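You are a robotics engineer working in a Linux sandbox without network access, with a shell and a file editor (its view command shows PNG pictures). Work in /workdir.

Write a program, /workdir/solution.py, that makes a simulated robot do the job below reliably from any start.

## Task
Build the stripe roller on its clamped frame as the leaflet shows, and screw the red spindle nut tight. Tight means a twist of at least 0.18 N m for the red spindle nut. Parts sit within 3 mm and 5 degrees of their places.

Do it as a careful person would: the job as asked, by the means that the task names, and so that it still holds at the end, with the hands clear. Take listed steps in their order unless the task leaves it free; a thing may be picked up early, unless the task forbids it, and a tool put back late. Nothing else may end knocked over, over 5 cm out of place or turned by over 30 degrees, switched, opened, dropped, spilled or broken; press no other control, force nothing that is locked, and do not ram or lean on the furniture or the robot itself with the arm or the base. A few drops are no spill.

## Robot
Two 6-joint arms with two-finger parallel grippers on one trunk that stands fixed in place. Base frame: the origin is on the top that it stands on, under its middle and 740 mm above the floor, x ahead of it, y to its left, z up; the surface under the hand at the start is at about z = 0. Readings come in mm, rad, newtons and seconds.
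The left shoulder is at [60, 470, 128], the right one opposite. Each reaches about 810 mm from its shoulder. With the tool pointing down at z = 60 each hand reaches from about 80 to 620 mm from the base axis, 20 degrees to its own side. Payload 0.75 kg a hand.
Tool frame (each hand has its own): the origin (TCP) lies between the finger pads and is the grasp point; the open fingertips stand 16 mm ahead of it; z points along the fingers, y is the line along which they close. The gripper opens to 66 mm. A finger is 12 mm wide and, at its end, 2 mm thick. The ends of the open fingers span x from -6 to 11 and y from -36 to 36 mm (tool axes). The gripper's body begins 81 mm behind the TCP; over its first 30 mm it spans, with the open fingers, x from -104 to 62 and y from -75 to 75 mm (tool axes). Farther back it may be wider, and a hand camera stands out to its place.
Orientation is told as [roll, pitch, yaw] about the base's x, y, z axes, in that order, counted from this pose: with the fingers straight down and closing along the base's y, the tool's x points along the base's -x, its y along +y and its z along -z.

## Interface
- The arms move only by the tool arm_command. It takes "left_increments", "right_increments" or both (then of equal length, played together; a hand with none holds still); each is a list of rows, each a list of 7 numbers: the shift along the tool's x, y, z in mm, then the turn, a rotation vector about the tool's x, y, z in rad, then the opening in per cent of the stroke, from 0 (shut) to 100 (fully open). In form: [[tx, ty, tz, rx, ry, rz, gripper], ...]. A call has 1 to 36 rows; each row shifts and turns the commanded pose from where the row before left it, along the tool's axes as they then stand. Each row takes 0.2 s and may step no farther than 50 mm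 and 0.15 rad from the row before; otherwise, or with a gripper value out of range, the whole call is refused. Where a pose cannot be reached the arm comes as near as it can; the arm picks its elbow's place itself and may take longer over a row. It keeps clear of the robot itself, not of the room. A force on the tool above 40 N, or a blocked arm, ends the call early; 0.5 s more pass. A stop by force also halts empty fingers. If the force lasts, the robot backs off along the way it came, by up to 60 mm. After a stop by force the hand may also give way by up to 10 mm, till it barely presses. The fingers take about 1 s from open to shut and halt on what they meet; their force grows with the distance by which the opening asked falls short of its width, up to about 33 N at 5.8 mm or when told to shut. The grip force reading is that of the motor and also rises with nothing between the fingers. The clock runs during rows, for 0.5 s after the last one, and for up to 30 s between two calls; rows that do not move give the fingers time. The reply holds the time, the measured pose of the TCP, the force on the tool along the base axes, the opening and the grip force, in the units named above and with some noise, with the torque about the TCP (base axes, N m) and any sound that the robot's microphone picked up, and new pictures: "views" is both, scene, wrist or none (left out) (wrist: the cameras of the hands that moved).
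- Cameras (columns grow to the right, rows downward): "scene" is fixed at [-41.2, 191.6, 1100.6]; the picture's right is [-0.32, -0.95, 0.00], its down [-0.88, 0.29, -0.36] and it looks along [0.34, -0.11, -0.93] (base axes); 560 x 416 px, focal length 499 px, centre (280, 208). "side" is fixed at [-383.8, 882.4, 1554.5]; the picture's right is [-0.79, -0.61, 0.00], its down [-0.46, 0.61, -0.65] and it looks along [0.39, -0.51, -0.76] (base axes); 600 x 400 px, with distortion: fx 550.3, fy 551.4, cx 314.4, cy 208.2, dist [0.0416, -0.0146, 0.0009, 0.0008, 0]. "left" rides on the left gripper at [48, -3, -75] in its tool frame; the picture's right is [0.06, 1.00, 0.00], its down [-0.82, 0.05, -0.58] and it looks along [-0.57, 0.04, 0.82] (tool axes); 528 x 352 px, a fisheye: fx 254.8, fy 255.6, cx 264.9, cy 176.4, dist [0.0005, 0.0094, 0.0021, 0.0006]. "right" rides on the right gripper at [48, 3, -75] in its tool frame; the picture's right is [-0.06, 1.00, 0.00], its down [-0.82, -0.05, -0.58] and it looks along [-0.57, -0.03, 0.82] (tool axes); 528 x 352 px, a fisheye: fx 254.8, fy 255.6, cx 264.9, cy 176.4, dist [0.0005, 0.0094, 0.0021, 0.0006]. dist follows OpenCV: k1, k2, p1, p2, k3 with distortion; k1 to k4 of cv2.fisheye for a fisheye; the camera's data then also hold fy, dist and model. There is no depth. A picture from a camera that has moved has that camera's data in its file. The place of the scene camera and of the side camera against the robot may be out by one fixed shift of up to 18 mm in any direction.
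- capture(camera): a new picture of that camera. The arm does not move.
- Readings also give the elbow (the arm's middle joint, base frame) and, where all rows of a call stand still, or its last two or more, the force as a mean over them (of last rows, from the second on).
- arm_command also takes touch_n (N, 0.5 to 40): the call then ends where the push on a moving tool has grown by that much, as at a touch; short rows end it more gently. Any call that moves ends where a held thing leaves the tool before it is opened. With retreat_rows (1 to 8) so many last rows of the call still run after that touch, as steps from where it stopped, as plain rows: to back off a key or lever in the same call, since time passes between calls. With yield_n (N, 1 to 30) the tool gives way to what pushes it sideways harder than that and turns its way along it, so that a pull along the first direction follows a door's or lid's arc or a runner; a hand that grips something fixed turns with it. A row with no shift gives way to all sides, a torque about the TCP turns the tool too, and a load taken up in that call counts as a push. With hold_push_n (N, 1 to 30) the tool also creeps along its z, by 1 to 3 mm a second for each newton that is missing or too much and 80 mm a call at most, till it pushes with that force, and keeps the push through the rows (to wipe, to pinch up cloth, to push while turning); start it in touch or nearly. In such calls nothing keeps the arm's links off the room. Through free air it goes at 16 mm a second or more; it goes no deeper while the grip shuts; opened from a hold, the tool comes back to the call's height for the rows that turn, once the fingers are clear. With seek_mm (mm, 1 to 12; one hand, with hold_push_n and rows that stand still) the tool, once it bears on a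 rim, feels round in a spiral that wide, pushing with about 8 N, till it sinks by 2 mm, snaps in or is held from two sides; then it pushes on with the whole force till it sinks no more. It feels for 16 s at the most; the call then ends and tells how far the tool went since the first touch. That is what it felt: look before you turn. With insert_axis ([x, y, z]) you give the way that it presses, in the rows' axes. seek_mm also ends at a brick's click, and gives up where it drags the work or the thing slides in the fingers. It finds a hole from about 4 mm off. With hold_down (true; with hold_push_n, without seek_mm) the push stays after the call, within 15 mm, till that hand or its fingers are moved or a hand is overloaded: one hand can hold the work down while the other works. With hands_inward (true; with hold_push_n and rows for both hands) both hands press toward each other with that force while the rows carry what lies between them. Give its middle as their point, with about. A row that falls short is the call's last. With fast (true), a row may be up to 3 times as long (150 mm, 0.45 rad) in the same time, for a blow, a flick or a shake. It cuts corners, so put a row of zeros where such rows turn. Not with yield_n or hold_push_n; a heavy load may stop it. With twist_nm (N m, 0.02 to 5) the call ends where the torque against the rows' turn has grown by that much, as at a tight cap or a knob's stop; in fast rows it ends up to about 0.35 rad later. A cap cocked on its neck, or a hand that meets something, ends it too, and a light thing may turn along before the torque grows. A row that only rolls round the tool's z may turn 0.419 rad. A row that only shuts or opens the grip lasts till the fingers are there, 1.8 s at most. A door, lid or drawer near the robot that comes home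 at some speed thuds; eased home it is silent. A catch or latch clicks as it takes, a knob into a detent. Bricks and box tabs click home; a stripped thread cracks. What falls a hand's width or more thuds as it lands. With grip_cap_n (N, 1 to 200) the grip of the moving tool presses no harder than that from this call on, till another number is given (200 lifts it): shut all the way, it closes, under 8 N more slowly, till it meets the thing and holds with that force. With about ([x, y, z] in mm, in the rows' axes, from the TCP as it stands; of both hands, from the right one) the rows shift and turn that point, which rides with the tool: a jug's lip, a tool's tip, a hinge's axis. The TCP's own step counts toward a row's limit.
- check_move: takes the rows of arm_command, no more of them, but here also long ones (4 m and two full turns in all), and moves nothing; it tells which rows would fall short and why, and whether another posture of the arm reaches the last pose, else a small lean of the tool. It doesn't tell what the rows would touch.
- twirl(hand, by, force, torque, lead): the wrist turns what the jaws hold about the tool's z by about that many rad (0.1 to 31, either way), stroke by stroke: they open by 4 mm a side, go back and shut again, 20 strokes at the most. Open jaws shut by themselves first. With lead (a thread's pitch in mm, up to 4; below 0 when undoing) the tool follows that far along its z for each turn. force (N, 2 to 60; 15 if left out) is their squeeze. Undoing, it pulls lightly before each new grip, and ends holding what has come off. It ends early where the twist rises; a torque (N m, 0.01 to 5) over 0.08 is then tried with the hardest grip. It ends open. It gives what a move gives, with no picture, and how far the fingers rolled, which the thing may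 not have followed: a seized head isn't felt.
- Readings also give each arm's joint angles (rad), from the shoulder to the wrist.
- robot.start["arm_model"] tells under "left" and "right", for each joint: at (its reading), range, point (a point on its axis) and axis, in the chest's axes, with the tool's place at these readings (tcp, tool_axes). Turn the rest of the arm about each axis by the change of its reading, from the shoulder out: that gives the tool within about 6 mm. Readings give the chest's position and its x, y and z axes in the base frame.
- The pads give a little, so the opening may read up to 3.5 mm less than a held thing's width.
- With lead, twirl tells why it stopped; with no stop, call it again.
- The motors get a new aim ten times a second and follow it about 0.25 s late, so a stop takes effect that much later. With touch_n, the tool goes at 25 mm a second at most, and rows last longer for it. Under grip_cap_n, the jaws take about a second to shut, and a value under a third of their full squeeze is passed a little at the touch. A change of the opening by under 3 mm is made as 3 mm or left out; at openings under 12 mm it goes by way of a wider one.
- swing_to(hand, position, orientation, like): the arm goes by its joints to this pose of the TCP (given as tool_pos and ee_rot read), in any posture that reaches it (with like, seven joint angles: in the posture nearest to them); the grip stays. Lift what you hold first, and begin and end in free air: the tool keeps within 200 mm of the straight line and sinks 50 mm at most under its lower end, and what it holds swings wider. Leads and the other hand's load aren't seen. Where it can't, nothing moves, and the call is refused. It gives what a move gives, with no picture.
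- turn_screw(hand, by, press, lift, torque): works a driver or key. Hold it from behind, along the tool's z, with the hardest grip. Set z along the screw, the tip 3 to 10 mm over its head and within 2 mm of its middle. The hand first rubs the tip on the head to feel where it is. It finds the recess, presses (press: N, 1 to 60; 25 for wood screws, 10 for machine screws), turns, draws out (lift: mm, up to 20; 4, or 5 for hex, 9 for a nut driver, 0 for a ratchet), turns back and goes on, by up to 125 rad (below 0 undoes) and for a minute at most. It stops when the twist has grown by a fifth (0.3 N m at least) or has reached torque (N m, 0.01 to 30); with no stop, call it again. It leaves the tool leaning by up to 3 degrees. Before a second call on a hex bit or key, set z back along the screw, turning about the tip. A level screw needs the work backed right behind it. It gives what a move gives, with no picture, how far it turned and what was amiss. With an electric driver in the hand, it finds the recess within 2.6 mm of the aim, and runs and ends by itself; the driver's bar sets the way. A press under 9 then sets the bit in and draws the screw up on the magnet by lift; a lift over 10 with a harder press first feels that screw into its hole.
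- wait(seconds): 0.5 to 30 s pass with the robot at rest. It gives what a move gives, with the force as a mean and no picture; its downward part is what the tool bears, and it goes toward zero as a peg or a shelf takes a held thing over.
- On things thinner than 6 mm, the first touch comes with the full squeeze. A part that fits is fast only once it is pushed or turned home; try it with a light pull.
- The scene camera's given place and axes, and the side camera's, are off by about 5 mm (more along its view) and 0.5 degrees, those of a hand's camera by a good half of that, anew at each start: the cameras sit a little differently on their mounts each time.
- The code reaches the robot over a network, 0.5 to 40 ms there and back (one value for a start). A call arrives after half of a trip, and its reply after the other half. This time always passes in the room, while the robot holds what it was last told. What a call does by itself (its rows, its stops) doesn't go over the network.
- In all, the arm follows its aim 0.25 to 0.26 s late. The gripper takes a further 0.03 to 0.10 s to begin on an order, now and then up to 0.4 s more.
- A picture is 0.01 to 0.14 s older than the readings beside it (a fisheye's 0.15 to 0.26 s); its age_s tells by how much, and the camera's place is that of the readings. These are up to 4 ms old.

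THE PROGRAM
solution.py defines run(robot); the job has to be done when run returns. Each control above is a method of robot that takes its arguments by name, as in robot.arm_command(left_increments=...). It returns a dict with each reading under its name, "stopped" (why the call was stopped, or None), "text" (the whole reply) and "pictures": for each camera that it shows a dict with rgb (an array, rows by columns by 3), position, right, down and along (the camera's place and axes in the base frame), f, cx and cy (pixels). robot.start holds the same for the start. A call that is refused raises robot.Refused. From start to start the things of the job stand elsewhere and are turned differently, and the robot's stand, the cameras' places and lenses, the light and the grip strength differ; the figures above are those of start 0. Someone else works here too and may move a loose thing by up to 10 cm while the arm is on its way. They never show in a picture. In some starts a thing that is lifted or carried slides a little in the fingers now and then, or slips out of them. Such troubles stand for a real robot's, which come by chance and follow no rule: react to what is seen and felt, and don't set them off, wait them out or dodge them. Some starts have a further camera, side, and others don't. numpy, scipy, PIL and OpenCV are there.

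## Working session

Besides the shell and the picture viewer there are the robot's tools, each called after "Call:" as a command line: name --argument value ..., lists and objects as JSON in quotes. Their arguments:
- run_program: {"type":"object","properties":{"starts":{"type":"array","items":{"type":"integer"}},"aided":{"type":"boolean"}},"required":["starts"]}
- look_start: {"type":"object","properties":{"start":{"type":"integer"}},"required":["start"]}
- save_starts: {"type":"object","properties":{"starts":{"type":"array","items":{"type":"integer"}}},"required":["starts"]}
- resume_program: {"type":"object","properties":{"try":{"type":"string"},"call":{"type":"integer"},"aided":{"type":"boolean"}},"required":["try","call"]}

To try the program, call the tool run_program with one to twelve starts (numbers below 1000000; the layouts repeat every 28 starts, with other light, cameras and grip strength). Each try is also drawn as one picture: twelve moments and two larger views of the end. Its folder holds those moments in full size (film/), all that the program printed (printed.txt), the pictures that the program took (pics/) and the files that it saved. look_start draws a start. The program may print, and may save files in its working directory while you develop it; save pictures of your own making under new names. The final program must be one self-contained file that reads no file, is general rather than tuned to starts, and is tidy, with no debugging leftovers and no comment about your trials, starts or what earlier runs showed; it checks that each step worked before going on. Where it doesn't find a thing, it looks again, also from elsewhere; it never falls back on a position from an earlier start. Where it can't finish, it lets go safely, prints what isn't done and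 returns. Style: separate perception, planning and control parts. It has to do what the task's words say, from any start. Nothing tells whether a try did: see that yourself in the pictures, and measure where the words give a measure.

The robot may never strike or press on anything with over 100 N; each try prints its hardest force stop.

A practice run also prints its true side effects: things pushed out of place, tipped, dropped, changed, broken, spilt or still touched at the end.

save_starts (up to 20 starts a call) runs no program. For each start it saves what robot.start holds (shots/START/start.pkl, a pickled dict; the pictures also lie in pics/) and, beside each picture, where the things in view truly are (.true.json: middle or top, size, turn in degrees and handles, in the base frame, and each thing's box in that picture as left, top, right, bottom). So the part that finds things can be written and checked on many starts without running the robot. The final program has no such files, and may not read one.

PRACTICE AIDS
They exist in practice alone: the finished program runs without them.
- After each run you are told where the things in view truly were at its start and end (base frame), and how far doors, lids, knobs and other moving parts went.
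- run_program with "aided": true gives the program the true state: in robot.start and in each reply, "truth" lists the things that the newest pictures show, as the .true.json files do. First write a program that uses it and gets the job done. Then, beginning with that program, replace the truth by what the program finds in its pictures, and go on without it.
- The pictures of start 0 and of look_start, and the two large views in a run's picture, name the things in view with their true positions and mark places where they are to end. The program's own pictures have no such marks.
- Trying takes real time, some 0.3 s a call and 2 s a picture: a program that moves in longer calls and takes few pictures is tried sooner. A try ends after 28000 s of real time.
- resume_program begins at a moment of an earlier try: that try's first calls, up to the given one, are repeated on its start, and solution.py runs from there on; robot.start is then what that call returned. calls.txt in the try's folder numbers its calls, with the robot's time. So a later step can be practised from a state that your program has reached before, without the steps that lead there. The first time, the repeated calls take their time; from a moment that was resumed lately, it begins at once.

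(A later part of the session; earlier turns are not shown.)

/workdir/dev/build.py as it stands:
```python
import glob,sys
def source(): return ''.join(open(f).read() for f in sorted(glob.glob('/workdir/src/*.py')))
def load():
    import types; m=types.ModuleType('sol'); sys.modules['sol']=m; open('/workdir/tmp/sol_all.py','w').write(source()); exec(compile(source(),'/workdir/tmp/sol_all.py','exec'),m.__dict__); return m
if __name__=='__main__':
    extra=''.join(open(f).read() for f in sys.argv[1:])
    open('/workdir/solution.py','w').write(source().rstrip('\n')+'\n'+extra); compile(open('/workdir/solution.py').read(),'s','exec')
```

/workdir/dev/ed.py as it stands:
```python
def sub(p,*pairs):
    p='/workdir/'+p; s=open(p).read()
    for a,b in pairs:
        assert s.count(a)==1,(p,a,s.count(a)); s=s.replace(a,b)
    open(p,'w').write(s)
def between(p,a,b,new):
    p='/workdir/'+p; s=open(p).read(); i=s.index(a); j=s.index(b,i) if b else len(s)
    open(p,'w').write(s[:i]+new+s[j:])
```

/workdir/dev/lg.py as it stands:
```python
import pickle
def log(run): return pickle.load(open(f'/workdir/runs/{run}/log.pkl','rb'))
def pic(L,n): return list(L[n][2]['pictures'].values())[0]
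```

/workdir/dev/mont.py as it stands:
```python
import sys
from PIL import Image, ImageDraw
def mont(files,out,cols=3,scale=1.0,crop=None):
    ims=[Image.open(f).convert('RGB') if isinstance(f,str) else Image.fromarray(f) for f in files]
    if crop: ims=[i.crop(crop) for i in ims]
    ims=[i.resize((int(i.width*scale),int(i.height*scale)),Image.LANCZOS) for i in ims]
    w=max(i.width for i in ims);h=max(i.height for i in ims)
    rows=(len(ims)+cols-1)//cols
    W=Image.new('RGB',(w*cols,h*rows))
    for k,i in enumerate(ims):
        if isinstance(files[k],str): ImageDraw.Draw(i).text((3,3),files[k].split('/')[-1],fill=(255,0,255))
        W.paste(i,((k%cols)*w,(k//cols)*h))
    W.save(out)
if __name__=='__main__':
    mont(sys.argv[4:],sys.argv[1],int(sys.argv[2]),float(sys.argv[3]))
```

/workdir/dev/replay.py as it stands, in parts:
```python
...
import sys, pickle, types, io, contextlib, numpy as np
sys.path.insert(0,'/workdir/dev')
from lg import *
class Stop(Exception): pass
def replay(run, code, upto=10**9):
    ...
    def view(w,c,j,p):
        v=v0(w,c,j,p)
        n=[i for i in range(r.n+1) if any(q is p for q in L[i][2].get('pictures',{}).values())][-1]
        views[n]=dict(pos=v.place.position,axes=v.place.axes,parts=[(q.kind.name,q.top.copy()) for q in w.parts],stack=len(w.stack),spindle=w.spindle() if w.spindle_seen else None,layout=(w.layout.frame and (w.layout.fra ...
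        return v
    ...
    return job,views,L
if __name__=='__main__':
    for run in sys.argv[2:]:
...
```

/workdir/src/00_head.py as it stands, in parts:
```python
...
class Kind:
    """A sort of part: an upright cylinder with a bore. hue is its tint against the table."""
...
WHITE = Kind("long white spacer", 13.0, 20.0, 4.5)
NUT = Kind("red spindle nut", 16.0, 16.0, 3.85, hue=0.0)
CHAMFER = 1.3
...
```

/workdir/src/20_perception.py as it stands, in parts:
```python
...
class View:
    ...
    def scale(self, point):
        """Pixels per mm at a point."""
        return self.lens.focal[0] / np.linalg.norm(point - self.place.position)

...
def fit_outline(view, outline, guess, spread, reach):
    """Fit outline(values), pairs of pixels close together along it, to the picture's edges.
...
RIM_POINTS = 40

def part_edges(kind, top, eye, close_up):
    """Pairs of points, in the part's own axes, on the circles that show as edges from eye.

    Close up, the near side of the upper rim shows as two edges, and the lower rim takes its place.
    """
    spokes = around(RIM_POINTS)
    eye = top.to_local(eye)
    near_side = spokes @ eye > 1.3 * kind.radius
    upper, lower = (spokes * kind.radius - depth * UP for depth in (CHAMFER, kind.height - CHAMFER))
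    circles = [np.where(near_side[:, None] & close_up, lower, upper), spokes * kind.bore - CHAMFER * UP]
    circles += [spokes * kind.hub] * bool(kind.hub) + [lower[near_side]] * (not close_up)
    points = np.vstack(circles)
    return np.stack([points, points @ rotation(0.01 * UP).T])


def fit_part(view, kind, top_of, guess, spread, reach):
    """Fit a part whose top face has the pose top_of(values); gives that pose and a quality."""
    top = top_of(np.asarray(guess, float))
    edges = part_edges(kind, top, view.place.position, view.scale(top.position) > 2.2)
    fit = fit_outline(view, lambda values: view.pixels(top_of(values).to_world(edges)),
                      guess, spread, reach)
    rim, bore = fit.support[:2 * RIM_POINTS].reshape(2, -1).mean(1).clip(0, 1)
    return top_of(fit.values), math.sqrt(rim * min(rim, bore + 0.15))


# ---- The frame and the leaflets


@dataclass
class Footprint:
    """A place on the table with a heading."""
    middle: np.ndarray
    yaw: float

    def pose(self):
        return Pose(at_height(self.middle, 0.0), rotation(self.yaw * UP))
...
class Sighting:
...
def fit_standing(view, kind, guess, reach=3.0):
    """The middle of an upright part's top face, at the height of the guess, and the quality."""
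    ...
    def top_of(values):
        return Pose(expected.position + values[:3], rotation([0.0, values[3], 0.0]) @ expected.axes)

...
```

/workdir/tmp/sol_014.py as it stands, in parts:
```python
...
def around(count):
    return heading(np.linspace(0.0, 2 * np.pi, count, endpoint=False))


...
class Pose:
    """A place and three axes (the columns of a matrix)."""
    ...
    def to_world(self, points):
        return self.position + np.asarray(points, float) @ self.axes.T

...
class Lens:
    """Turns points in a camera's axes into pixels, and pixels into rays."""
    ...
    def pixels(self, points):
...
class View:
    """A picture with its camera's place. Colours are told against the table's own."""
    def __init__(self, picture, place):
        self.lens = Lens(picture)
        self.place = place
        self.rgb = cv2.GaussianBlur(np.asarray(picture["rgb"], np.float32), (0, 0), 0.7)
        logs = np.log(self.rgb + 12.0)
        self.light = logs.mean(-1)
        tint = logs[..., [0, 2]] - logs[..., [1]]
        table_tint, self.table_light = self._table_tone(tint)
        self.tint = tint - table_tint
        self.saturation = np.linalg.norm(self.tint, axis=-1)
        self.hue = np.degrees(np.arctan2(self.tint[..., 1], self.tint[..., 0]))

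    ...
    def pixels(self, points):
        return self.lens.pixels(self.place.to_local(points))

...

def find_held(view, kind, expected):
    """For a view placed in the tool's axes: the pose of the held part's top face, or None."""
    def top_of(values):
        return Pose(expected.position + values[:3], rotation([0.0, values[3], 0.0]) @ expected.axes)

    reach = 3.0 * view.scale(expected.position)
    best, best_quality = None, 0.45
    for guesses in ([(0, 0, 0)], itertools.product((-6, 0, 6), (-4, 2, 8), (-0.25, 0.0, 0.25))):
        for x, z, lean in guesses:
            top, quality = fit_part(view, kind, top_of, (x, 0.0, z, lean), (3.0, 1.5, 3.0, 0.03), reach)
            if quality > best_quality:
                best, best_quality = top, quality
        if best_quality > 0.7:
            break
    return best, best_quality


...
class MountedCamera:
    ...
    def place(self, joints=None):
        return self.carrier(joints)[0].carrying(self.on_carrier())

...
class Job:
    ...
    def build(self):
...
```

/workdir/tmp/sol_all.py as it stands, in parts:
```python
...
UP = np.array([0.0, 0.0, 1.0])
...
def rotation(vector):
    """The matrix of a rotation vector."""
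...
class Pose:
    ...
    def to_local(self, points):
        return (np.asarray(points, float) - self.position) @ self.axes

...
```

View /workdir/tmp/m.png

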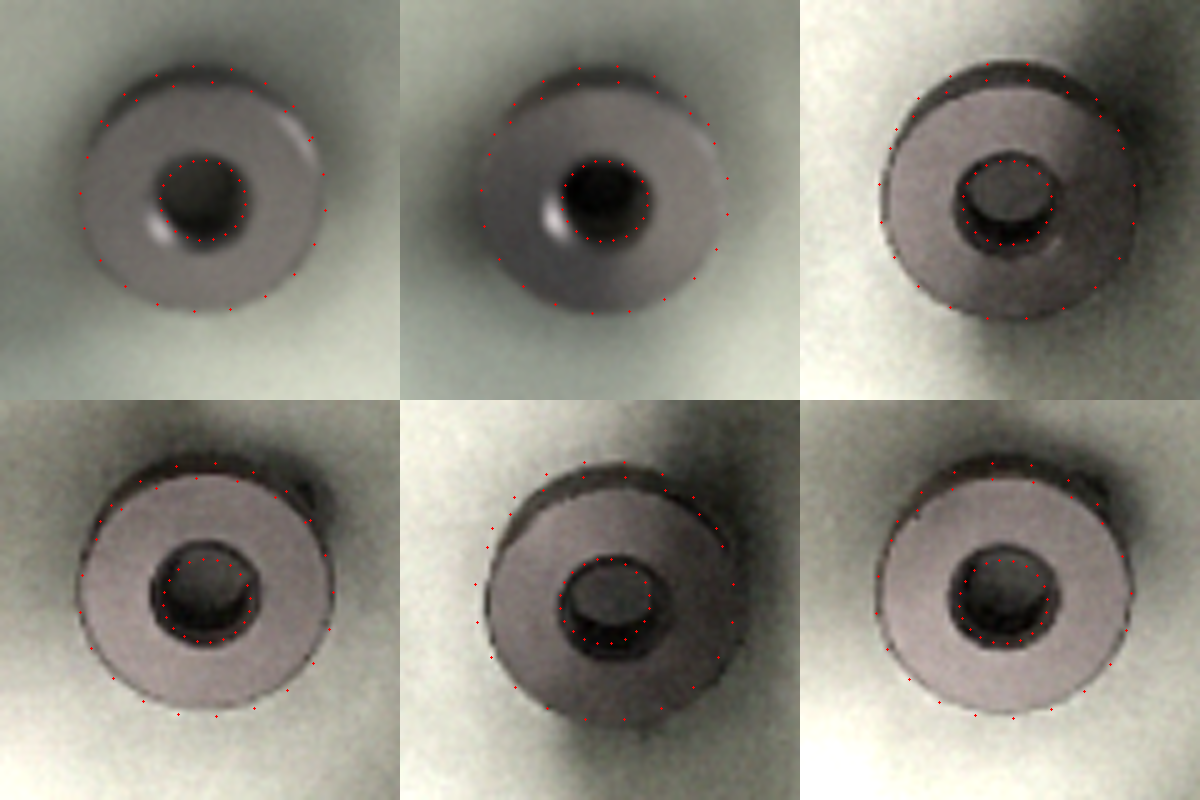

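```bash
cd /workdir; n=$(grep -n "Trying again: the fingers missed the nut" runs/014_start2/trace.txt | head -1 | cut -d: -f1); sed -n "$((n-22)),\$p" runs/014_start2/trace.txt | grep -v "slide miss" | cut -c1-210 | head -70; grep -h "find_held" runs/014_start19/trace.txt | tail -1;  n=$(grep -n "choose == red" runs/014_start7/trace.txt | head -1 | cut -d: -f1); sed -n "$((n+15)),$((n+40))p" runs/014_start7/trace.txt | grep -v "slide miss" | cut -c1-150
```

```text
 #424 t738 r n3 [325.9, -120.0, 202.3] op30.6 g33.2 F[-0.9, -1.5, -0.4] Tz0.03   
 #425 t740 r n3 [326.1, -120.1, 202.3] op30.6 g32.8 F[-0.2, -1.6, 0.8] Tz0.04   
 #426 t741 r n3 [326.2, -120.3, 202.3] op30.6 g32.9 F[-0.8, -0.9, -0.5] Tz0.03   
 #427 t742 r n3 [326.6, -120.4, 202.2] op30.6 g32.8 F[-3.4, -4.6, -1.0] Tz0.05   
 #428 t743 r n3 [326.7, -120.6, 202.2] op30.6 g33.0 F[-2.1, -4.7, 0.0] Tz0.04   
 #429 t744 r n3 [326.9, -120.7, 202.2] op30.6 g32.9 F[-2.7, -5.9, -2.0] Tz0.05   
 #430 t745 r n3 [327.0, -120.9, 202.2] op30.6 g32.7 F[-2.0, -5.7, -0.5] Tz0.06   
 #431 t746 r n3 [326.9, -121.1, 202.1] op30.6 g32.5 F[-0.3, -2.8, 1.0] Tz0.06   
    wound 0.031977596711854725 [0.05814346010119612, 0.007143559424879787, 0.01568719071941451, 0.028385062466007426, 0.06967895166877407]
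 #432 t748 r n2 [324.5, -119.3, 202.2] op41.7 g0.1 F[-2.4, -3.7, -2.2] Tz0.0   
 #433 t750 r n9 [324.5, -118.8, 201.9] op41.7 g0.0 F[-1.6, -1.9, -0.6] Tz0.01   
 #434 t751 r n2 [324.6, -118.8, 202.0] op41.7 g0.1 F[-0.8, -1.2, -0.7] Tz-0.01   
 #435 t752 r n2 [324.8, -118.8, 202.1] op41.7 g0.1 F[-4.2, -4.2, -2.5] Tz-0.02   
 #436 t753 r n2 [327.0, -120.3, 202.0] op30.3 g19.2 F[-3.8, -5.8, -0.1] Tz0.02 {'grip_cap_n': 20.0}  
 #437 t755 r n23 [333.6, -123.8, 202.3] op27.4 g17.7 F[3.6, 4.2, 1.1] Tz-0.11 {'twist_nm': 0.1} stopped in row 4 (right hand): the torque grew by the amount asked; the commanded pose is now the measured one 
 #438 t756 r n2 [334.0, -123.3, 202.1] op42.2 g0.0 F[2.1, 3.8, 2.7] Tz-0.02   
 #439 t758 r n7 [329.6, -146.1, 202.3] op42.7 g1.1 F[-20.5, -33.8, 8.5] Tz1.2   
 #440 t760 r n2 [328.8, -146.7, 202.3] op42.3 g0.5 F[2.9, 2.9, 7.6] Tz0.07  stopped in row 2 (right hand): the force on the tool passed its limit at 47 N (the readings are from after the stop); the commanded po
 #441 t761 r n2 [314.8, -140.4, 202.9] op0.0 g25.4 F[-8.7, -3.5, 2.7] Tz0.04 {'grip_cap_n': 200.0}  
Trying again: the fingers missed the nut
 #442 t763 r n2 [328.1, -147.8, 202.8] op42.0 g0.0 F[-3.0, -2.2, -1.9] Tz-0.04   
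 #443 t765 r n8 [347.6, -156.1, 204.5] op41.5 g0.0 F[12.6, 4.3, 4.4] Tz-0.24   
 #444 t766 r n4 [351.6, -150.0, 204.8] op39.4 g0.1 F[-3.0, -21.3, 4.7] Tz0.32   
 #445 t767 r n2 [353.4, -142.4, 204.4] op39.4 g0.1 F[2.8, -19.5, 5.3] Tz0.11   
 #446 t768 r n2 [354.0, -141.7, 204.5] op39.3 g0.0 F[2.3, -20.7, 6.7] Tz0.13   
 #447 t769 r n2 [354.2, -141.6, 204.3] op39.1 g0.1 F[1.3, -21.3, 10.5] Tz0.14   
 #448 t770 r n2 [354.3, -141.4, 204.2] op38.9 g0.1 F[5.0, -18.1, 17.2] Tz0.17   
 #449 t772 r n2 [344.6, -123.8, 204.2] op0.0 g18.9 F[6.9, -5.7, 12.1] Tz-0.01 {'grip_cap_n': 20.0}  
Trying again: the fingers missed the nut
 #450 t774 r n2 [346.4, -123.6, 204.1] op41.5 g0.0 F[0.6, 1.2, -0.4] Tz0.01   {'right hand out of reach, approached as far as the arm can': "row 1 (row 1: the arm can't take that pose from this posture; short b
 #451 t775 r n2 [331.2, -114.5, 187.9] op42.0 g1.4 F[8.4, 4.0, 3.0] Tz0.07   
 #452 t776 r n4 [329.9, -114.7, 185.2] op42.8 g4.2 F[18.1, 1.0, 14.4] Tz0.29   
 #453 t777 r n2 [318.9, -122.0, 187.7] op42.8 g4.8 F[5.5, -11.9, -5.3] Tz0.05   
 #454 t778 r n2 [318.4, -118.6, 196.3] op43.2 g6.2 F[1.6, -12.8, -5.0] Tz-0.12   
 #455 t779 r n2 [321.4, -116.8, 196.4] op43.4 g5.9 F[-0.1, -14.0, -2.6] Tz-0.18   
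 #456 t780 r n2 [326.0, -114.0, 196.7] op42.8 g4.4 F[7.6, -0.5, 2.8] Tz-0.06   
 #457 t782 r n2 [330.9, -118.7, 196.5] op28.2 g18.5 F[7.8, -5.7, 0.2] Tz0.04 {'grip_cap_n': 20.0}  
 #458 t783 r n23 [337.8, -118.0, 196.9] op22.4 g15.7 F[4.8, 4.0, 0.1] Tz-0.21 {'twist_nm': 0.1} stopped in row 3 (right hand): the torque grew by the amount asked; the commanded pose is now the measured one 
 #459 t785 r n2 [337.9, -117.0, 197.1] op41.7 g0.1 F[-1.0, -1.4, -0.7] Tz0.0   
 #460 t787 r n8 [342.7, -151.2, 197.5] op44.7 g0.3 F[-2.8, -3.2, -0.6] Tz-0.02  stopped in row 8 (right hand): the force on the tool passed its limit at 57 N (the readings are from after the stop); the commande
 #461 t788 r n5 [336.0, -118.4, 217.4] op41.7 g0.0 F[-3.0, -2.8, -1.3] Tz0.02   
 #462 t789 r n2 [333.6, -118.8, 211.3] op41.3 g0.0 F[7.1, 6.2, 13.6] Tz0.0   
 #463 t790 r n2 [333.2, -119.6, 211.3] op40.6 g0.0 F[11.0, 8.1, 21.5] Tz-0.05   
 #464 t791 r n2 [333.2, -119.5, 211.1] op40.5 g0.0 F[7.5, 3.0, 17.8] Tz-0.19   
 #465 t792 r n2 [333.3, -119.3, 211.0] op40.5 g0.1 F[6.4, 2.6, 17.7] Tz-0.3   
 #466 t794 r n2 [325.0, -116.8, 211.1] op7.1 g32.6 F[2.5, 0.4, 20.2] Tz0.02 {'grip_cap_n': 200.0}  
Trying again: the fingers missed the nut
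 #467 t795 r n2 [309.2, -113.2, 211.3] op41.0 g0.0 F[-11.3, -8.3, 21.1] Tz-0.21   
 #468 t797 r n7 [317.7, -119.9, 195.0] op42.7 g1.7 F[-4.4, -6.3, 7.7] Tz-0.24   
 #469 t798 r n2 [318.8, -119.2, 194.8] op42.7 g0.9 F[-6.4, -7.5, 4.1] Tz-0.12   
 #470 t799 r n2 [324.2, -115.7, 195.2] op42.2 g0.1 F[-0.5, -1.6, -0.3] Tz-0.02   
 #471 t800 r n2 [328.6, -117.2, 196.3] op42.2 g0.0 F[6.0, 7.6, 1.1] Tz0.02   
 #472 t801 r n2 [327.2, -119.2, 202.5] op42.2 g0.1 F[6.4, 8.4, 2.4] Tz0.0   
 #473 t803 r n2 [326.3, -121.1, 202.6] op30.3 g17.9 F[2.7, 3.0, 0.3] Tz0.02 {'grip_cap_n': 20.0}  
 #474 t804 r n24 [327.2, -120.7, 202.6] op30.4 g18.2 F[2.3, 4.2, 2.1] Tz-0.26 {'twist_nm': 0.1} stopped in row 2 (right hand): the torque grew by the amount asked; the commanded pose is now the measured one 
 #475 t805 r n2 [326.9, -120.4, 202.7] op42.2 g0.0 F[-1.5, -1.6, -1.0] Tz-0.03   
 #476 t807 r n8 [326.9, -121.0, 202.6] op42.2 g0.0 F[2.1, 3.0, 2.1] Tz0.05   
 #477 t808 r n2 [326.7, -121.2, 202.3] op42.2 g0.1 F[4.9, 6.2, 1.9] Tz-0.02   
 #478 t809 r n2 [324.9, -120.0, 201.1] op42.2 g0.1 F[4.6, 6.5, 2.1] Tz0.02   
 #479 t810 r n2 [325.4, -120.4, 201.1] op30.3 g32.7 F[6.9, 7.4, 2.8] Tz0.03 {'grip_cap_n': 200.0}  
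 #480 t812 r n3 [325.4, -120.5, 201.1] op30.3 g33.3 F[3.7, 2.8, 0.5] Tz0.57   
    wound 0.4888323375707418 []
 #481 t813 r n2 [325.3, -120.4, 201.3] op54.2 g0.0 F[2.1, 3.6, -0.5] Tz0.0   
 #482 t814 r n3 [323.8, -119.8, 246.6] op54.2 g0.1 F[-5.0, -6.5, -3.4] Tz-0.02   
 #483 t816 r n6 [269.8, -195.4, 255.2] op66.0 g0.1 F[4.7, 5.6, 4.0] Tz-0.05   
 #484 pic right
    seated red spindle nut [ 0.22  0.49 -0.8 ] 0.7515562521185085
 #485 t819 r n12 [321.5, -468.6, 298.7] op66.0 g0.0 F[5.2, 0.7, 3.2] Tz0.0   
    find_held expected [3.4  0.   2.19] [-0.49 -0.  ] got [ 1.12 -0.05  4.56] [-3.17 -0.  ] q0.71
    find_held expected [3.57 0.   3.4 ] [-0.11 -0.12] got [ 0.76 -0.11  7.09] [-8.54 -0.12] q0.71
 #296 t562 r n4 [272.0, -169.6, 244.6] op30.6 g33.2 F[3.9, 6.4, 3.8] Tz-0.01   
 #297 t563 r n4 [273.0, -170.1, 235.9] op30.6 g33.0 F[5.3, 6.5, 4.0] Tz-0.01   
 #298 t564 r n4 [272.6, -170.6, 229.9] op30.6 g32.9 F[4.1, 5.2, 2.6] Tz-0.02   
 #299 t567 r n9 [273.7, -169.0, 213.9] op30.8 g32.8 F[5.6, 7.3, 4.7] Tz0.0   
    enter underside [  1.04   1.22 -11.91]
 #300 t571 r n21 [269.2, -173.4, 211.5] op30.6 g33.1 F[-2.6, -2.0, 5.0] Tz0.01 {'hold_push_n': 3.0, 'about': [0.761711982106005, 0.0, 0.0]}  
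 #301 t576 r n21 [273.8, -169.3, 212.4] op30.6 g32.9 F[-0.6, -1.2, 4.6] Tz0.0 {'hold_push_n': 3.0, 'about': [0.761711982106005, 0.0, 0.0]}  
 #302 t581 r n21 [271.6, -174.9, 209.4] op30.6 g33.1 F[-3.1, -3.2, 8.9] Tz0.03 {'hold_push_n': 3.0, 'about': [0.761711982106005, 0.0, 0.0]}  
 #303 t582 r n2 [272.7, -173.4, 208.7] op42.6 g0.1 F[-0.9, -1.9, 1.5] Tz0.01   
 #304 t583 r n2 [272.7, -173.3, 208.6] op42.6 g0.1 F[-1.0, -2.1, 0.4] Tz0.03   
 #305 t586 r n15 [273.4, -172.0, 208.7] op42.6 g0.0 F[0.6, 1.0, 2.1] Tz-0.01   
 #306 t588 r n5 [275.5, -168.9, 201.7] op42.6 g0.1 F[-4.3, -5.4, -3.3] Tz0.02   
 #307 t589 r n2 [275.0, -169.6, 205.9] op42.6 g0.1 F[-3.0, -5.9, -3.9] Tz0.0   
 #308 t590 r n2 [275.1, -168.7, 205.6] op31.1 g17.1 F[-3.1, -5.1, -0.1] Tz-0.03 {'grip_cap_n': 20.0}  
 #309 t597 r n23 [273.6, -168.2, 204.6] op30.6 g17.9 F[-3.9, -6.5, 0.4] Tz0.04 {'twist_nm': 0.1}  
 #310 t598 r n2 [273.6, -167.9, 204.8] op41.4 g0.1 F[-2.4, -3.7, -2.5] Tz-0.02   
 #311 t602 r n15 [274.2, -167.5, 205.5] op41.4 g0.1 F[-0.9, -1.8, -0.5] Tz-0.01   
 #312 t602 r n2 [274.3, -167.5, 205.6] op41.4 g0.1 F[-0.7, -2.1, -0.6] Tz-0.02   
```

```bash
cd /workdir; cat > tmp/z.py <<'E'
import sys,pickle,re; sys.path.insert(0,'dev')
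from lg import *; import build, numpy as np, cv2
from mont import mont
ims=[]
for run in ('014_start2','014_start7','014_start19'):
    L=log(run); T=open(f'runs/{run}/trace.txt').read().split('\n')
    i=[k for k,l in enumerate(T) if 'find_held' in l][-1]; n=int(T[i-1].split()[0][1:])
    ims.append(np.clip(pic(L,n)['rgb'][60:260,160:370]*1.5,0,255).astype(np.uint8))
mont(ims,'tmp/m.png',3,2.2)
E
python3 tmp/z.py
```

```text
(no output)
```

View /workdir/tmp/m.png

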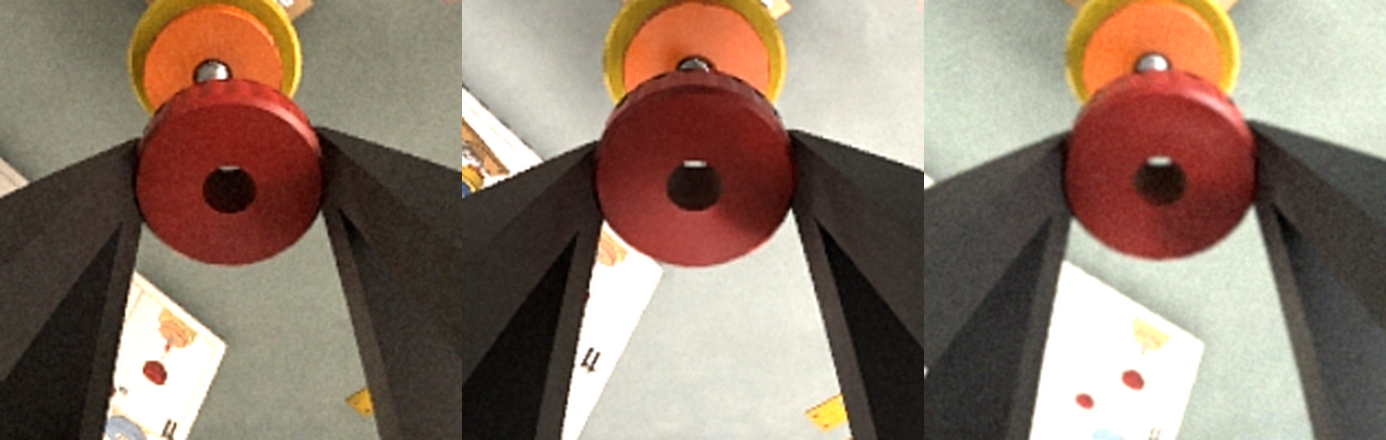

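```bash
cd /workdir; cat > dev/held_data.py <<'E'
"""Collect (kind, picture, camera-in-tool, expected pose) of each find_held call of logged runs."""
import sys,pickle; sys.path.insert(0,'/workdir/dev')
import replay as RP, numpy as np
def collect(run,code):
    out=[]
    src=open(code).read().replace("def find_held(view, kind, expected):","def find_held(view, kind, expected):\n    import builtins; builtins.HELD.append((kind.name,view.picture,view.place.position,view.place.axes,expected.position.copy(),expected.axes.copy()))").replace("        self.lens = Lens(picture)\n","        self.lens = Lens(picture); self.picture = picture\n")
    open(f'/workdir/tmp/_c{run}.py','w').write(src)
    import builtins; builtins.HELD=out
    RP.replay(run,f'/workdir/tmp/_c{run}.py'); return out
if __name__=='__main__':
    for run in sys.argv[2:]: pickle.dump(collect(run,sys.argv[1]),open(f'/workdir/runs/{run}/held.pkl','wb'))
E
(python3 dev/held_data.py tmp/sol_014.py 014_start0 014_start7 & python3 dev/held_data.py tmp/sol_014.py 014_start2 014_start19; wait)
grep -c seek_mm runs/014*/trace.txt; grep -h "enter underside" runs/014*/trace.txt | tr -d '\n' | sed 's/enter underside//g'
cat > tmp/z.py <<'E'
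import sys,pickle; sys.path.insert(0,'dev')
from lg import *; import build, numpy as np, cv2
from mont import mont
S=build.load(); ims=[]
H=pickle.load(open('runs/014_start7/held.pkl','rb'))
for i in (0,1,2,3,4,9):
    name,p,cp,ca,ep,ea=H[i]; kind=[k for k in S.KINDS if k.name==name][0]
    v=S.View(p,S.Pose(cp,ca)); P=S.Pose(ep,ea)
    c=v.pixels(ep).astype(int); w=int(kind.radius*3.3+22); K=220/w
    im=np.clip(255*(p['rgb'][c[1]-w:c[1]+w,c[0]-w:c[0]+w]/255.)**0.6,0,255).astype(np.uint8)
    im=cv2.resize(im,None,fx=K,fy=K,interpolation=cv2.INTER_CUBIC)
    for r,d,col in ((kind.radius,0,(0,255,0)),(kind.radius,kind.height,(0,255,255)),(kind.bore,0,(0,255,0))):
        for q in v.pixels(P.to_world(S.around(24)*r-d*S.UP)): cv2.circle(im,tuple(((q-c+w+.5)*K).astype(int)),1,col,-1)
    ims.append(im)
mont(ims,'tmp/m.png',3)
E
python3 tmp/z.py
```

```text
runs/014_start0/trace.txt:0
runs/014_start19/trace.txt:0
runs/014_start2/trace.txt:0
runs/014_start7/trace.txt:0
     [  0.3    0.32 -15.33]     [ -0.25  -0.27 -12.46]     [  0.35   1.1  -14.45]     [ -0.29  -0.21 -15.87]     [  0.24  -0.14 -13.5 ]     [  0.14  -0.16 -13.48]     [ -0.91  -0.15 -11.98]     [ -0.5   -0.37 -16.43]     [ -0.28   0.08 -11.86]     [ -0.36  -0.34 -15.42]     [ -0.19   0.25 -15.07]     [ -0.08   0.37 -10.02]     [ -0.25   0.77 -14.62]     [ -0.09   0.32 -14.32]     [ -0.74   0.36 -14.76]     [  0.71   1.41 -11.66]     [ -0.16   0.15 -13.69]     [ -1.23  -0.1  -14.71]     [ -0.07   0.46 -13.24]     [  0.15  -0.03 -13.14]     [ -0.55  -0.02 -12.97]     [ -0.79   0.36 -12.11]     [ -0.02  -0.07 -13.58]     [ -0.32  -0.41 -11.47]     [  0.04   0.54 -17.16]     [  0.82   1.94 -11.69]     [ -0.56  -0.85 -15.17]     [  0.15   0.19 -12.91]     [  0.43  -0.   -12.37]     [  0.17   0.36 -12.84]     [  0.82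   0.54 -14.7 ]     [  0.    -0.75 -13.59]     [ -0.16  -0.69 -14.18]     [  0.03  -0.03 -13.46]     [ -0.65   0.27 -13.71]     [  1.04   1.22 -11.91]
```

View /workdir/tmp/m.png

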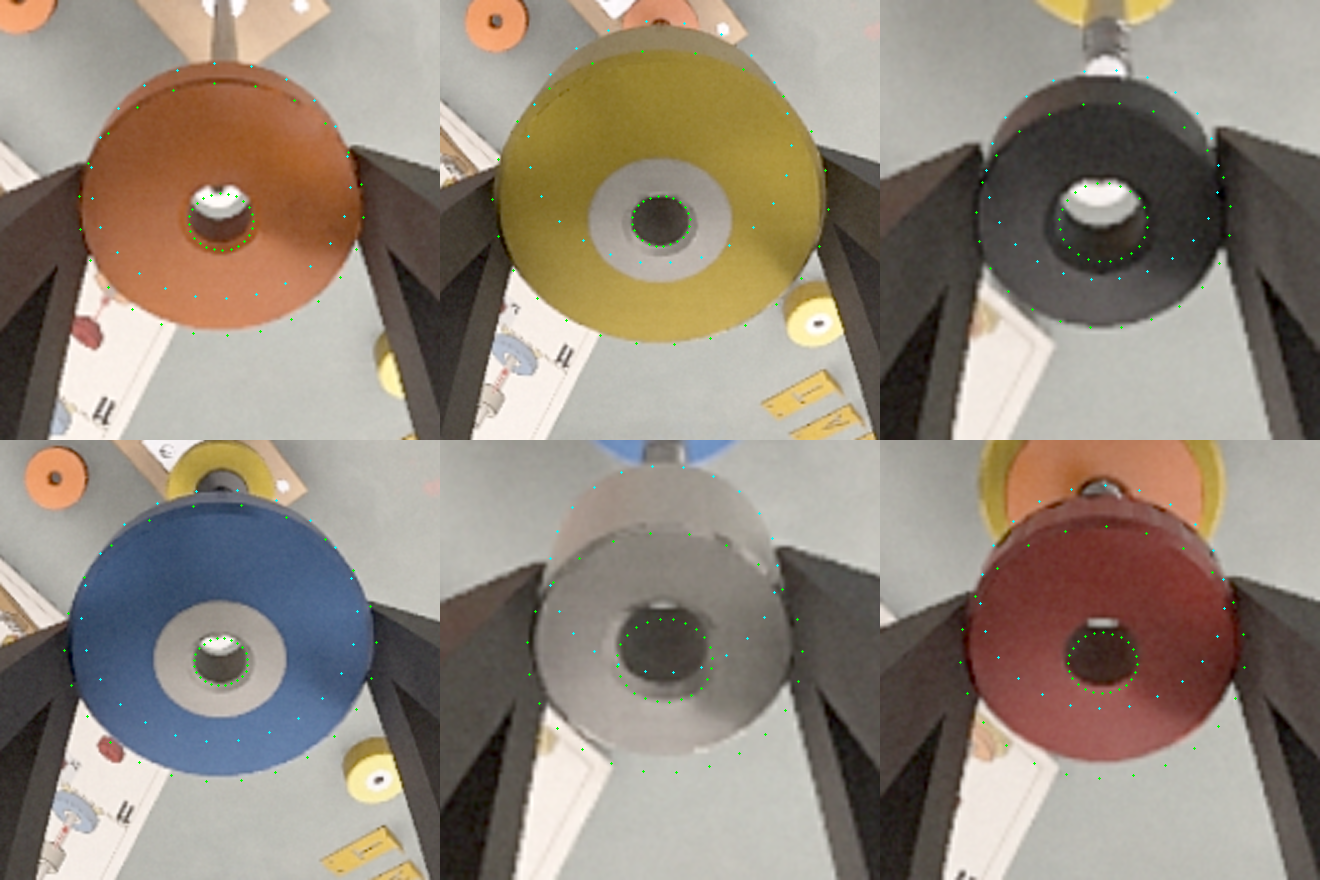

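```bash
cd /workdir; cat dev/t_parts.py; cat dev/ed.py; grep -h "g3[0-9]" runs/014_start19/trace.txt | grep -o "op[0-9.]*" | sort | uniq -c | sort -k2 | tr '\n' ' '
```

```text
import sys,pickle,json,time; sys.path.insert(0,'/workdir/dev')
import numpy as np, cv2
cv2.setNumThreads(1)
from build import load
S=load()
def one(s):
    st=pickle.load(open(f'/workdir/shots/{s}/start.pkl','rb')); out=[]
    p=st['pictures']['scene']; v=S.View(p,S.told_place(p)); lay=S.Layout(S.find_frame([v]),S.find_leaflets([v]))
    for cn in ('scene','right','left'):
        p=st['pictures'][cn]; v=S.View(p,S.told_place(p)); t=time.time(); F=S.find_parts(v,lay); dt=time.time()-t
        T=[t for t in json.load(open(f'/workdir/shots/{s}/pics/000_{cn}.true.json'))['things'] if 'box' in t and t['name'] in [k.name for k in S.KINDS]]
        used=set()
        for f in F:
            px=v.pixels(f.top); m=[i for i,t in enumerate(T) if t['name']==f.kind.name and t['box'][0]<px[0]<t['box'][2] and t['box'][1]<px[1]<t['box'][3]]
            used|=set(m); out.append((s,cn,'hit' if m else 'false',f.kind.name,px,f.contrast,f.quality,f.top,(f.top[:2]-T[m[0]]['centre'][:2]) if m else None,dt))
        for i,t in enumerate(T):
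            b=t['box']; px=np.array([b[0]+b[2],b[1]+b[3]])/2
            if i not in used and v.inside(px,8) and S.distance_xy(t['centre'],v.place.position)<1.3*v.place.position[2]: out.append((s,cn,'miss',t['name'],px,0,0,np.array(t['centre']),None,dt))
    return out
if __name__=='__main__':
    from multiprocessing import Pool
    R=sum(Pool(2).map(one,range(int(sys.argv[1]),int(sys.argv[2]))),[]); pickle.dump(R,open('/workdir/tmp/tp.pkl','wb'))
    print('time',np.mean([r[-1] for r in R]))
    for cn in ('scene','right','left'):
        for k in S.KINDS:
            g=lambda w:[r for r in R if r[1]==cn and r[2]==w and r[3]==k.name]
            pc=lambda X,i,q:np.percentile([r[i] for r in X],q).round(2) if X else ''
            print(cn,k.name[-12:],'hit',len(g('hit')),'miss',len(g('miss')),'false',len(g('false')),'| c',pc(g('hit'),5,[0,5,50]),'q',pc(g('hit'),6,[0,5,50]),'| false c',pc(g('false'),5,[50,100]),'q',pc(g('false'),6,[50,100]))
def sub(p,*pairs):
    p='/workdir/'+p; s=open(p).read()
    for a,b in pairs:
        assert s.count(a)==1,(p,a,s.count(a)); s=s.replace(a,b)
    open(p,'w').write(s)
def between(p,a,b,new):
    p='/workdir/'+p; s=open(p).read(); i=s.index(a); j=s.index(b,i) if b else len(s)
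    open(p,'w').write(s[:i]+new+s[j:])
      8 op24.1      10 op24.5       1 op28.6       1 op28.9       7 op30.3      14 op38.8       3 op51.0      12 op51.7 
```

```bash
cd /workdir; python3 dev/t_parts.py 0 56 > tmp/tp_old.txt; python3 - <<'E'
import sys; sys.path.insert(0,'dev')
from ed import *
between('src/20_perception.py','def part_edges(','# ---- The frame and the leaflets','''def part_edges(kind, top, eye, close_up):
    """Pairs of points, in the part's own axes, on the circles that show as edges from eye.

    With them come the ways up the chamfers of the rim and of the bore, on which the edge may lie anywhere.
    Close up, the near side of the upper rim shows as two edges, and the lower rim takes its place.
    """
    spokes = around(RIM_POINTS)
    near_side = spokes @ top.to_local(eye) > 1.3 * kind.radius
    upper, lower = (spokes * kind.radius - depth * UP for depth in (CHAMFER, kind.height - CHAMFER))
    lowered = near_side[:, None] & close_up
    circles = [np.where(lowered, lower, upper), spokes * kind.bore - CHAMFER * UP]
    circles += [spokes * kind.hub] * bool(kind.hub) + [lower[near_side]] * (not close_up)
    points = np.vstack(circles)
    chamfers = np.zeros((2, *points.shape))
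    chamfers[0, :RIM_POINTS] = CHAMFER * (UP - spokes) * ~lowered
    chamfers[1, RIM_POINTS:2 * RIM_POINTS] = CHAMFER * (UP + spokes * (kind is not NUT))
    return [np.stack([ways, ways @ rotation(0.01 * UP).T], -3) for ways in (points, chamfers)]


def fit_part(view, kind, top_of, guess, spread, reach):
    """Fit a part whose top face has the pose top_of(values); gives that pose and a quality."""
    top = top_of(np.asarray(guess, float))
    edges, chamfers = part_edges(kind, top, view.place.position, view.scale(top.position) > 2.2)

    def outline(values):
        return view.pixels(top_of(values[2:]).to_world(edges + np.tensordot(values[:2], chamfers, 1)))

    fit = fit_outline(view, outline, (*CH0, *guess), (*CHS, *spread), reach)
    global LAST; LAST = fit.values
    rim, bore = fit.support[:2 * RIM_POINTS].reshape(2, -1).mean(1).clip(0, 1)
    return top_of(fit.values[2:]), math.sqrt(rim * min(rim, bore + 0.15))

CH0, CHS = (0.2, 0.3), (0.15, 0.25)

''')
sub('src/00_head.py',('NUT = Kind("red spindle nut", 16.0,','NUT = Kind("red spindle nut", 15.2,'))
E
cat > dev/t_held.py <<'E'
import sys,pickle,glob; sys.path.insert(0,'/workdir/dev')
from lg import *; import build, numpy as np
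np.set_printoptions(precision=2,suppress=True,linewidth=200)
S=build.load()
def held():
    R={}
    for f in sorted(glob.glob('/workdir/runs/*/held.pkl')):
        for name,p,cp,ca,ep,ea in pickle.load(open(f,'rb')):
            kind=[k for k in S.KINDS if k.name==name][0]; v=S.View(p,S.Pose(cp,ca)); P,q=S.find_held(v,kind,S.Pose(ep,ea))
            if P is None: print('none',f,name); continue
            u=lambda P:P.to_world([0,0,-kind.height])
            R.setdefault(name,[]).append([*(P.position-ep)[[0,2]],np.degrees(P.axes[0,2]-ea[0,2]),(u(P)-u(S.Pose(ep,ea)))[0],q])
    for k,r in R.items(): print(f'{k:20s}',len(r),'dx dz lean under q: mean',np.mean(r,0),'sd',np.std(r,0),'minq %.2f'%np.min(r,0)[-1])
def hover():
    R={}
    for f in sorted(glob.glob('/workdir/runs/*/views.pkl')):
        run=f.split('/')[-2]; L=log(run)
        for n,d in pickle.load(open(f,'rb')).items():
            if not d['caller'].startswith('pick'): 
                if d['caller']!='note<pick': continue
            v=S.View(pic(L,n),S.Pose(d['pos'],d['axes']))
            name,top=min(d['parts'],key=lambda p:np.linalg.norm(v.pixels(p[1])-[265,125]))
            kind=[k for k in S.KINDS if k.name==name][0]; t,q=S.fit_standing(v,kind,top+[1.5,1,0])
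            R.setdefault(name,[]).append([np.linalg.norm(t-top),q,*S.LAST[:2]])
    for k,r in R.items(): print(f'{k:20s}',len(r),'d q rim bore: mean',np.mean(r,0),'min',np.min(r,0),'max',np.max(r,0))
if __name__=='__main__':
    for S.CH0,S.CHS in (((0,0),(1e-3,1e-3)),((.2,.3),(.15,.25)),((.3,.5),(.3,.4)),((.2,.5),(.05,.3))):
        print(S.CH0,S.CHS); held(); hover()
E
python3 dev/t_held.py
```

```text
(0, 0) (0.001, 0.001)
orange end disc      7 dx dz lean under q: mean [ 0.44 -0.    1.01  0.26  0.77] sd [0.41 0.55 0.36 0.39 0.04] minq 0.71
wide yellow ring     7 dx dz lean under q: mean [-0.32  0.69 -0.33 -0.17  0.76] sd [0.5  1.02 0.29 0.43 0.03] minq 0.71
short black spacer   7 dx dz lean under q: mean [ 0.57 -0.76  1.05  0.38  0.81] sd [0.33 0.6  0.42 0.36 0.03] minq 0.76
narrow blue ring     8 dx dz lean under q: mean [-0.42  1.32 -1.19 -0.16  0.78] sd [0.45 1.09 0.61 0.48 0.04] minq 0.73
long white spacer    4 dx dz lean under q: mean [-0.32  1.29  2.52 -1.2   0.65] sd [0.81 2.69 4.94 2.51 0.04] minq 0.58
red spindle nut      3 dx dz lean under q: mean [-0.21 -0.78 -2.21  0.41  0.75] sd [0.08 0.83 0.36 0.05 0.02] minq 0.72
short black spacer   23 d q rim bore: mean [0.58 0.48 0.   0.  ] min [ 0.05  0.35 -0.   -0.  ] max [1.6  0.61 0.   0.  ]
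orange end disc      10 d q rim bore: mean [ 0.07  0.9   0.   -0.  ] min [ 0.01  0.83 -0.   -0.  ] max [0.32 0.97 0.   0.  ]
wide yellow ring     8 d q rim bore: mean [ 0.1   0.89 -0.   -0.  ] min [ 0.    0.83 -0.   -0.  ] max [ 0.23  0.94 -0.    0.  ]
narrow blue ring     9 d q rim bore: mean [ 0.12  0.74  0.   -0.  ] min [ 0.01  0.62 -0.   -0.  ] max [0.27 0.85 0.   0.  ]
long white spacer    5 d q rim bore: mean [ 0.08  0.91  0.   -0.  ] min [ 0.01  0.82 -0.   -0.  ] max [ 0.12  0.97  0.   -0.  ]
red spindle nut      3 d q rim bore: mean [ 0.3   0.72 -0.    0.  ] min [ 0.07  0.55 -0.   -0.  ] max [0.54 0.85 0.   0.  ]
(0.2, 0.3) (0.15, 0.25)
orange end disc      7 dx dz lean under q: mean [ 0.53 -0.39  0.77  0.4   0.85] sd [0.46 0.34 1.07 0.31 0.04] minq 0.79
wide yellow ring     7 dx dz lean under q: mean [-0.32  0.71 -0.33 -0.17  0.75] sd [0.58 1.08 0.54 0.42 0.03] minq 0.71
short black spacer   7 dx dz lean under q: mean [ 0.54 -1.02  0.23  0.5   0.77] sd [0.37 0.7  1.32 0.42 0.06] minq 0.70
narrow blue ring     8 dx dz lean under q: mean [-0.36  1.31 -0.84 -0.17  0.74] sd [0.49 1.04 0.62 0.42 0.05] minq 0.64
long white spacer    4 dx dz lean under q: mean [ 0.28 -0.14  0.04  0.27  0.73] sd [0.31 1.18 0.12 0.32 0.05] minq 0.66
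red spindle nut      3 dx dz lean under q: mean [ 0.41 -1.2  -0.34  0.5   0.74] sd [0.19 0.94 0.2  0.14 0.02] minq 0.71
short black spacer   23 d q rim bore: mean [0.42 0.61 0.23 0.46] min [ 0.01  0.38 -0.07  0.02] max [0.96 0.89 0.4  0.87]
orange end disc      10 d q rim bore: mean [0.11 0.93 0.11 0.14] min [ 0.01  0.84  0.03 -0.13] max [0.54 0.98 0.32 0.82]
wide yellow ring     8 d q rim bore: mean [ 0.11  0.89  0.01 -0.01] min [ 0.01  0.84 -0.04 -0.11] max [0.24 0.93 0.06 0.06]
narrow blue ring     9 d q rim bore: mean [ 0.12  0.75  0.11 -0.03] min [ 0.    0.64  0.05 -0.1 ] max [0.28 0.84 0.18 0.08]
long white spacer    5 d q rim bore: mean [ 0.06  0.91  0.11 -0.1 ] min [ 0.02  0.86  0.05 -0.18] max [ 0.12  0.97  0.18 -0.03]
red spindle nut      3 d q rim bore: mean [0.26 0.85 0.03 0.46] min [ 0.05  0.81 -0.18  0.12] max [0.55 0.86 0.21 0.64]
(0.3, 0.5) (0.3, 0.4)
orange end disc      7 dx dz lean under q: mean [ 0.59 -0.71  0.39  0.52  0.85] sd [0.44 0.5  1.22 0.37 0.05] minq 0.78
wide yellow ring     7 dx dz lean under q: mean [-0.3   0.71 -0.2  -0.21  0.79] sd [0.52 1.01 0.29 0.44 0.06] minq 0.72
short black spacer   7 dx dz lean under q: mean [ 0.57 -0.93  0.57  0.47  0.77] sd [0.33 0.94 1.72 0.48 0.04] minq 0.71
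narrow blue ring     8 dx dz lean under q: mean [-0.35  1.34 -0.41 -0.26  0.75] sd [0.44 1.03 0.37 0.45 0.06] minq 0.62
long white spacer    4 dx dz lean under q: mean [ 0.73 -0.92  0.5   0.55  0.76] sd [0.14 1.07 0.25 0.2  0.06] minq 0.67
red spindle nut      3 dx dz lean under q: mean [ 0.72 -1.46  0.42  0.6   0.75] sd [0.4  1.13 0.53 0.26 0.02] minq 0.72
short black spacer   23 d q rim bore: mean [0.41 0.61 0.27 0.49] min [ 0.01  0.32 -0.26 -0.01] max [0.92 0.87 0.48 0.94]
orange end disc      10 d q rim bore: mean [0.12 0.92 0.01 0.15] min [ 0.02  0.85 -0.29 -0.13] max [0.59 0.98 0.35 0.87]
wide yellow ring     8 d q rim bore: mean [ 0.11  0.88 -0.03 -0.01] min [ 0.01  0.85 -0.12 -0.1 ] max [0.24 0.91 0.03 0.06]
narrow blue ring     9 d q rim bore: mean [ 0.12  0.71  0.08 -0.04] min [ 0.    0.64  0.02 -0.11] max [0.28 0.86 0.21 0.07]
long white spacer    5 d q rim bore: mean [ 0.07  0.91  0.1  -0.11] min [ 0.02  0.85  0.01 -0.2 ] max [ 0.12  0.97  0.2  -0.04]
red spindle nut      3 d q rim bore: mean [ 0.26  0.84 -0.04  0.62] min [ 0.03  0.79 -0.38  0.09] max [0.6  0.89 0.16 1.  ]
(0.2, 0.5) (0.05, 0.3)
orange end disc      7 dx dz lean under q: mean [ 0.49 -0.46  0.28  0.44  0.81] sd [0.45 0.52 1.11 0.38 0.06] minq 0.74
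wide yellow ring     7 dx dz lean under q: mean [-0.29  0.65 -0.35 -0.13  0.75] sd [0.59 1.1  0.55 0.4  0.02] minq 0.72
short black spacer   7 dx dz lean under q: mean [ 0.61 -1.18  0.19  0.57  0.78] sd [0.36 0.7  1.34 0.4  0.05] minq 0.71
narrow blue ring     8 dx dz lean under q: mean [-0.27  1.15 -1.07 -0.03  0.72] sd [0.49 1.04 0.57 0.51 0.03] minq 0.64
long white spacer    4 dx dz lean under q: mean [ 0.17  0.13 -0.22  0.25  0.7 ] sd [0.29 1.24 0.23 0.23 0.05] minq 0.62
red spindle nut      3 dx dz lean under q: mean [ 0.5  -1.17  0.18  0.45  0.74] sd [0.17 0.95 0.21 0.11 0.03] minq 0.71
short black spacer   23 d q rim bore: mean [0.43 0.6  0.21 0.49] min [ 0.01  0.33  0.17 -0.21] max [0.95 0.87 0.24 0.87]
orange end disc      10 d q rim bore: mean [0.1  0.93 0.19 0.13] min [ 0.    0.88  0.16 -0.12] max [0.48 0.98 0.24 0.83]
wide yellow ring     8 d q rim bore: mean [ 0.11  0.88  0.15 -0.02] min [ 0.01  0.81  0.14 -0.11] max [0.26 0.91 0.17 0.05]
narrow blue ring     9 d q rim bore: mean [ 0.12  0.72  0.18 -0.04] min [ 0.01  0.63  0.17 -0.1 ] max [0.28 0.86 0.2  0.08]
long white spacer    5 d q rim bore: mean [ 0.07  0.91  0.17 -0.11] min [ 0.03  0.85  0.15 -0.19] max [ 0.13  0.97  0.2  -0.05]
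red spindle nut      3 d q rim bore: mean [0.3  0.78 0.18 0.59] min [0.1  0.68 0.14 0.18] max [0.59 0.86 0.21 0.93]
```

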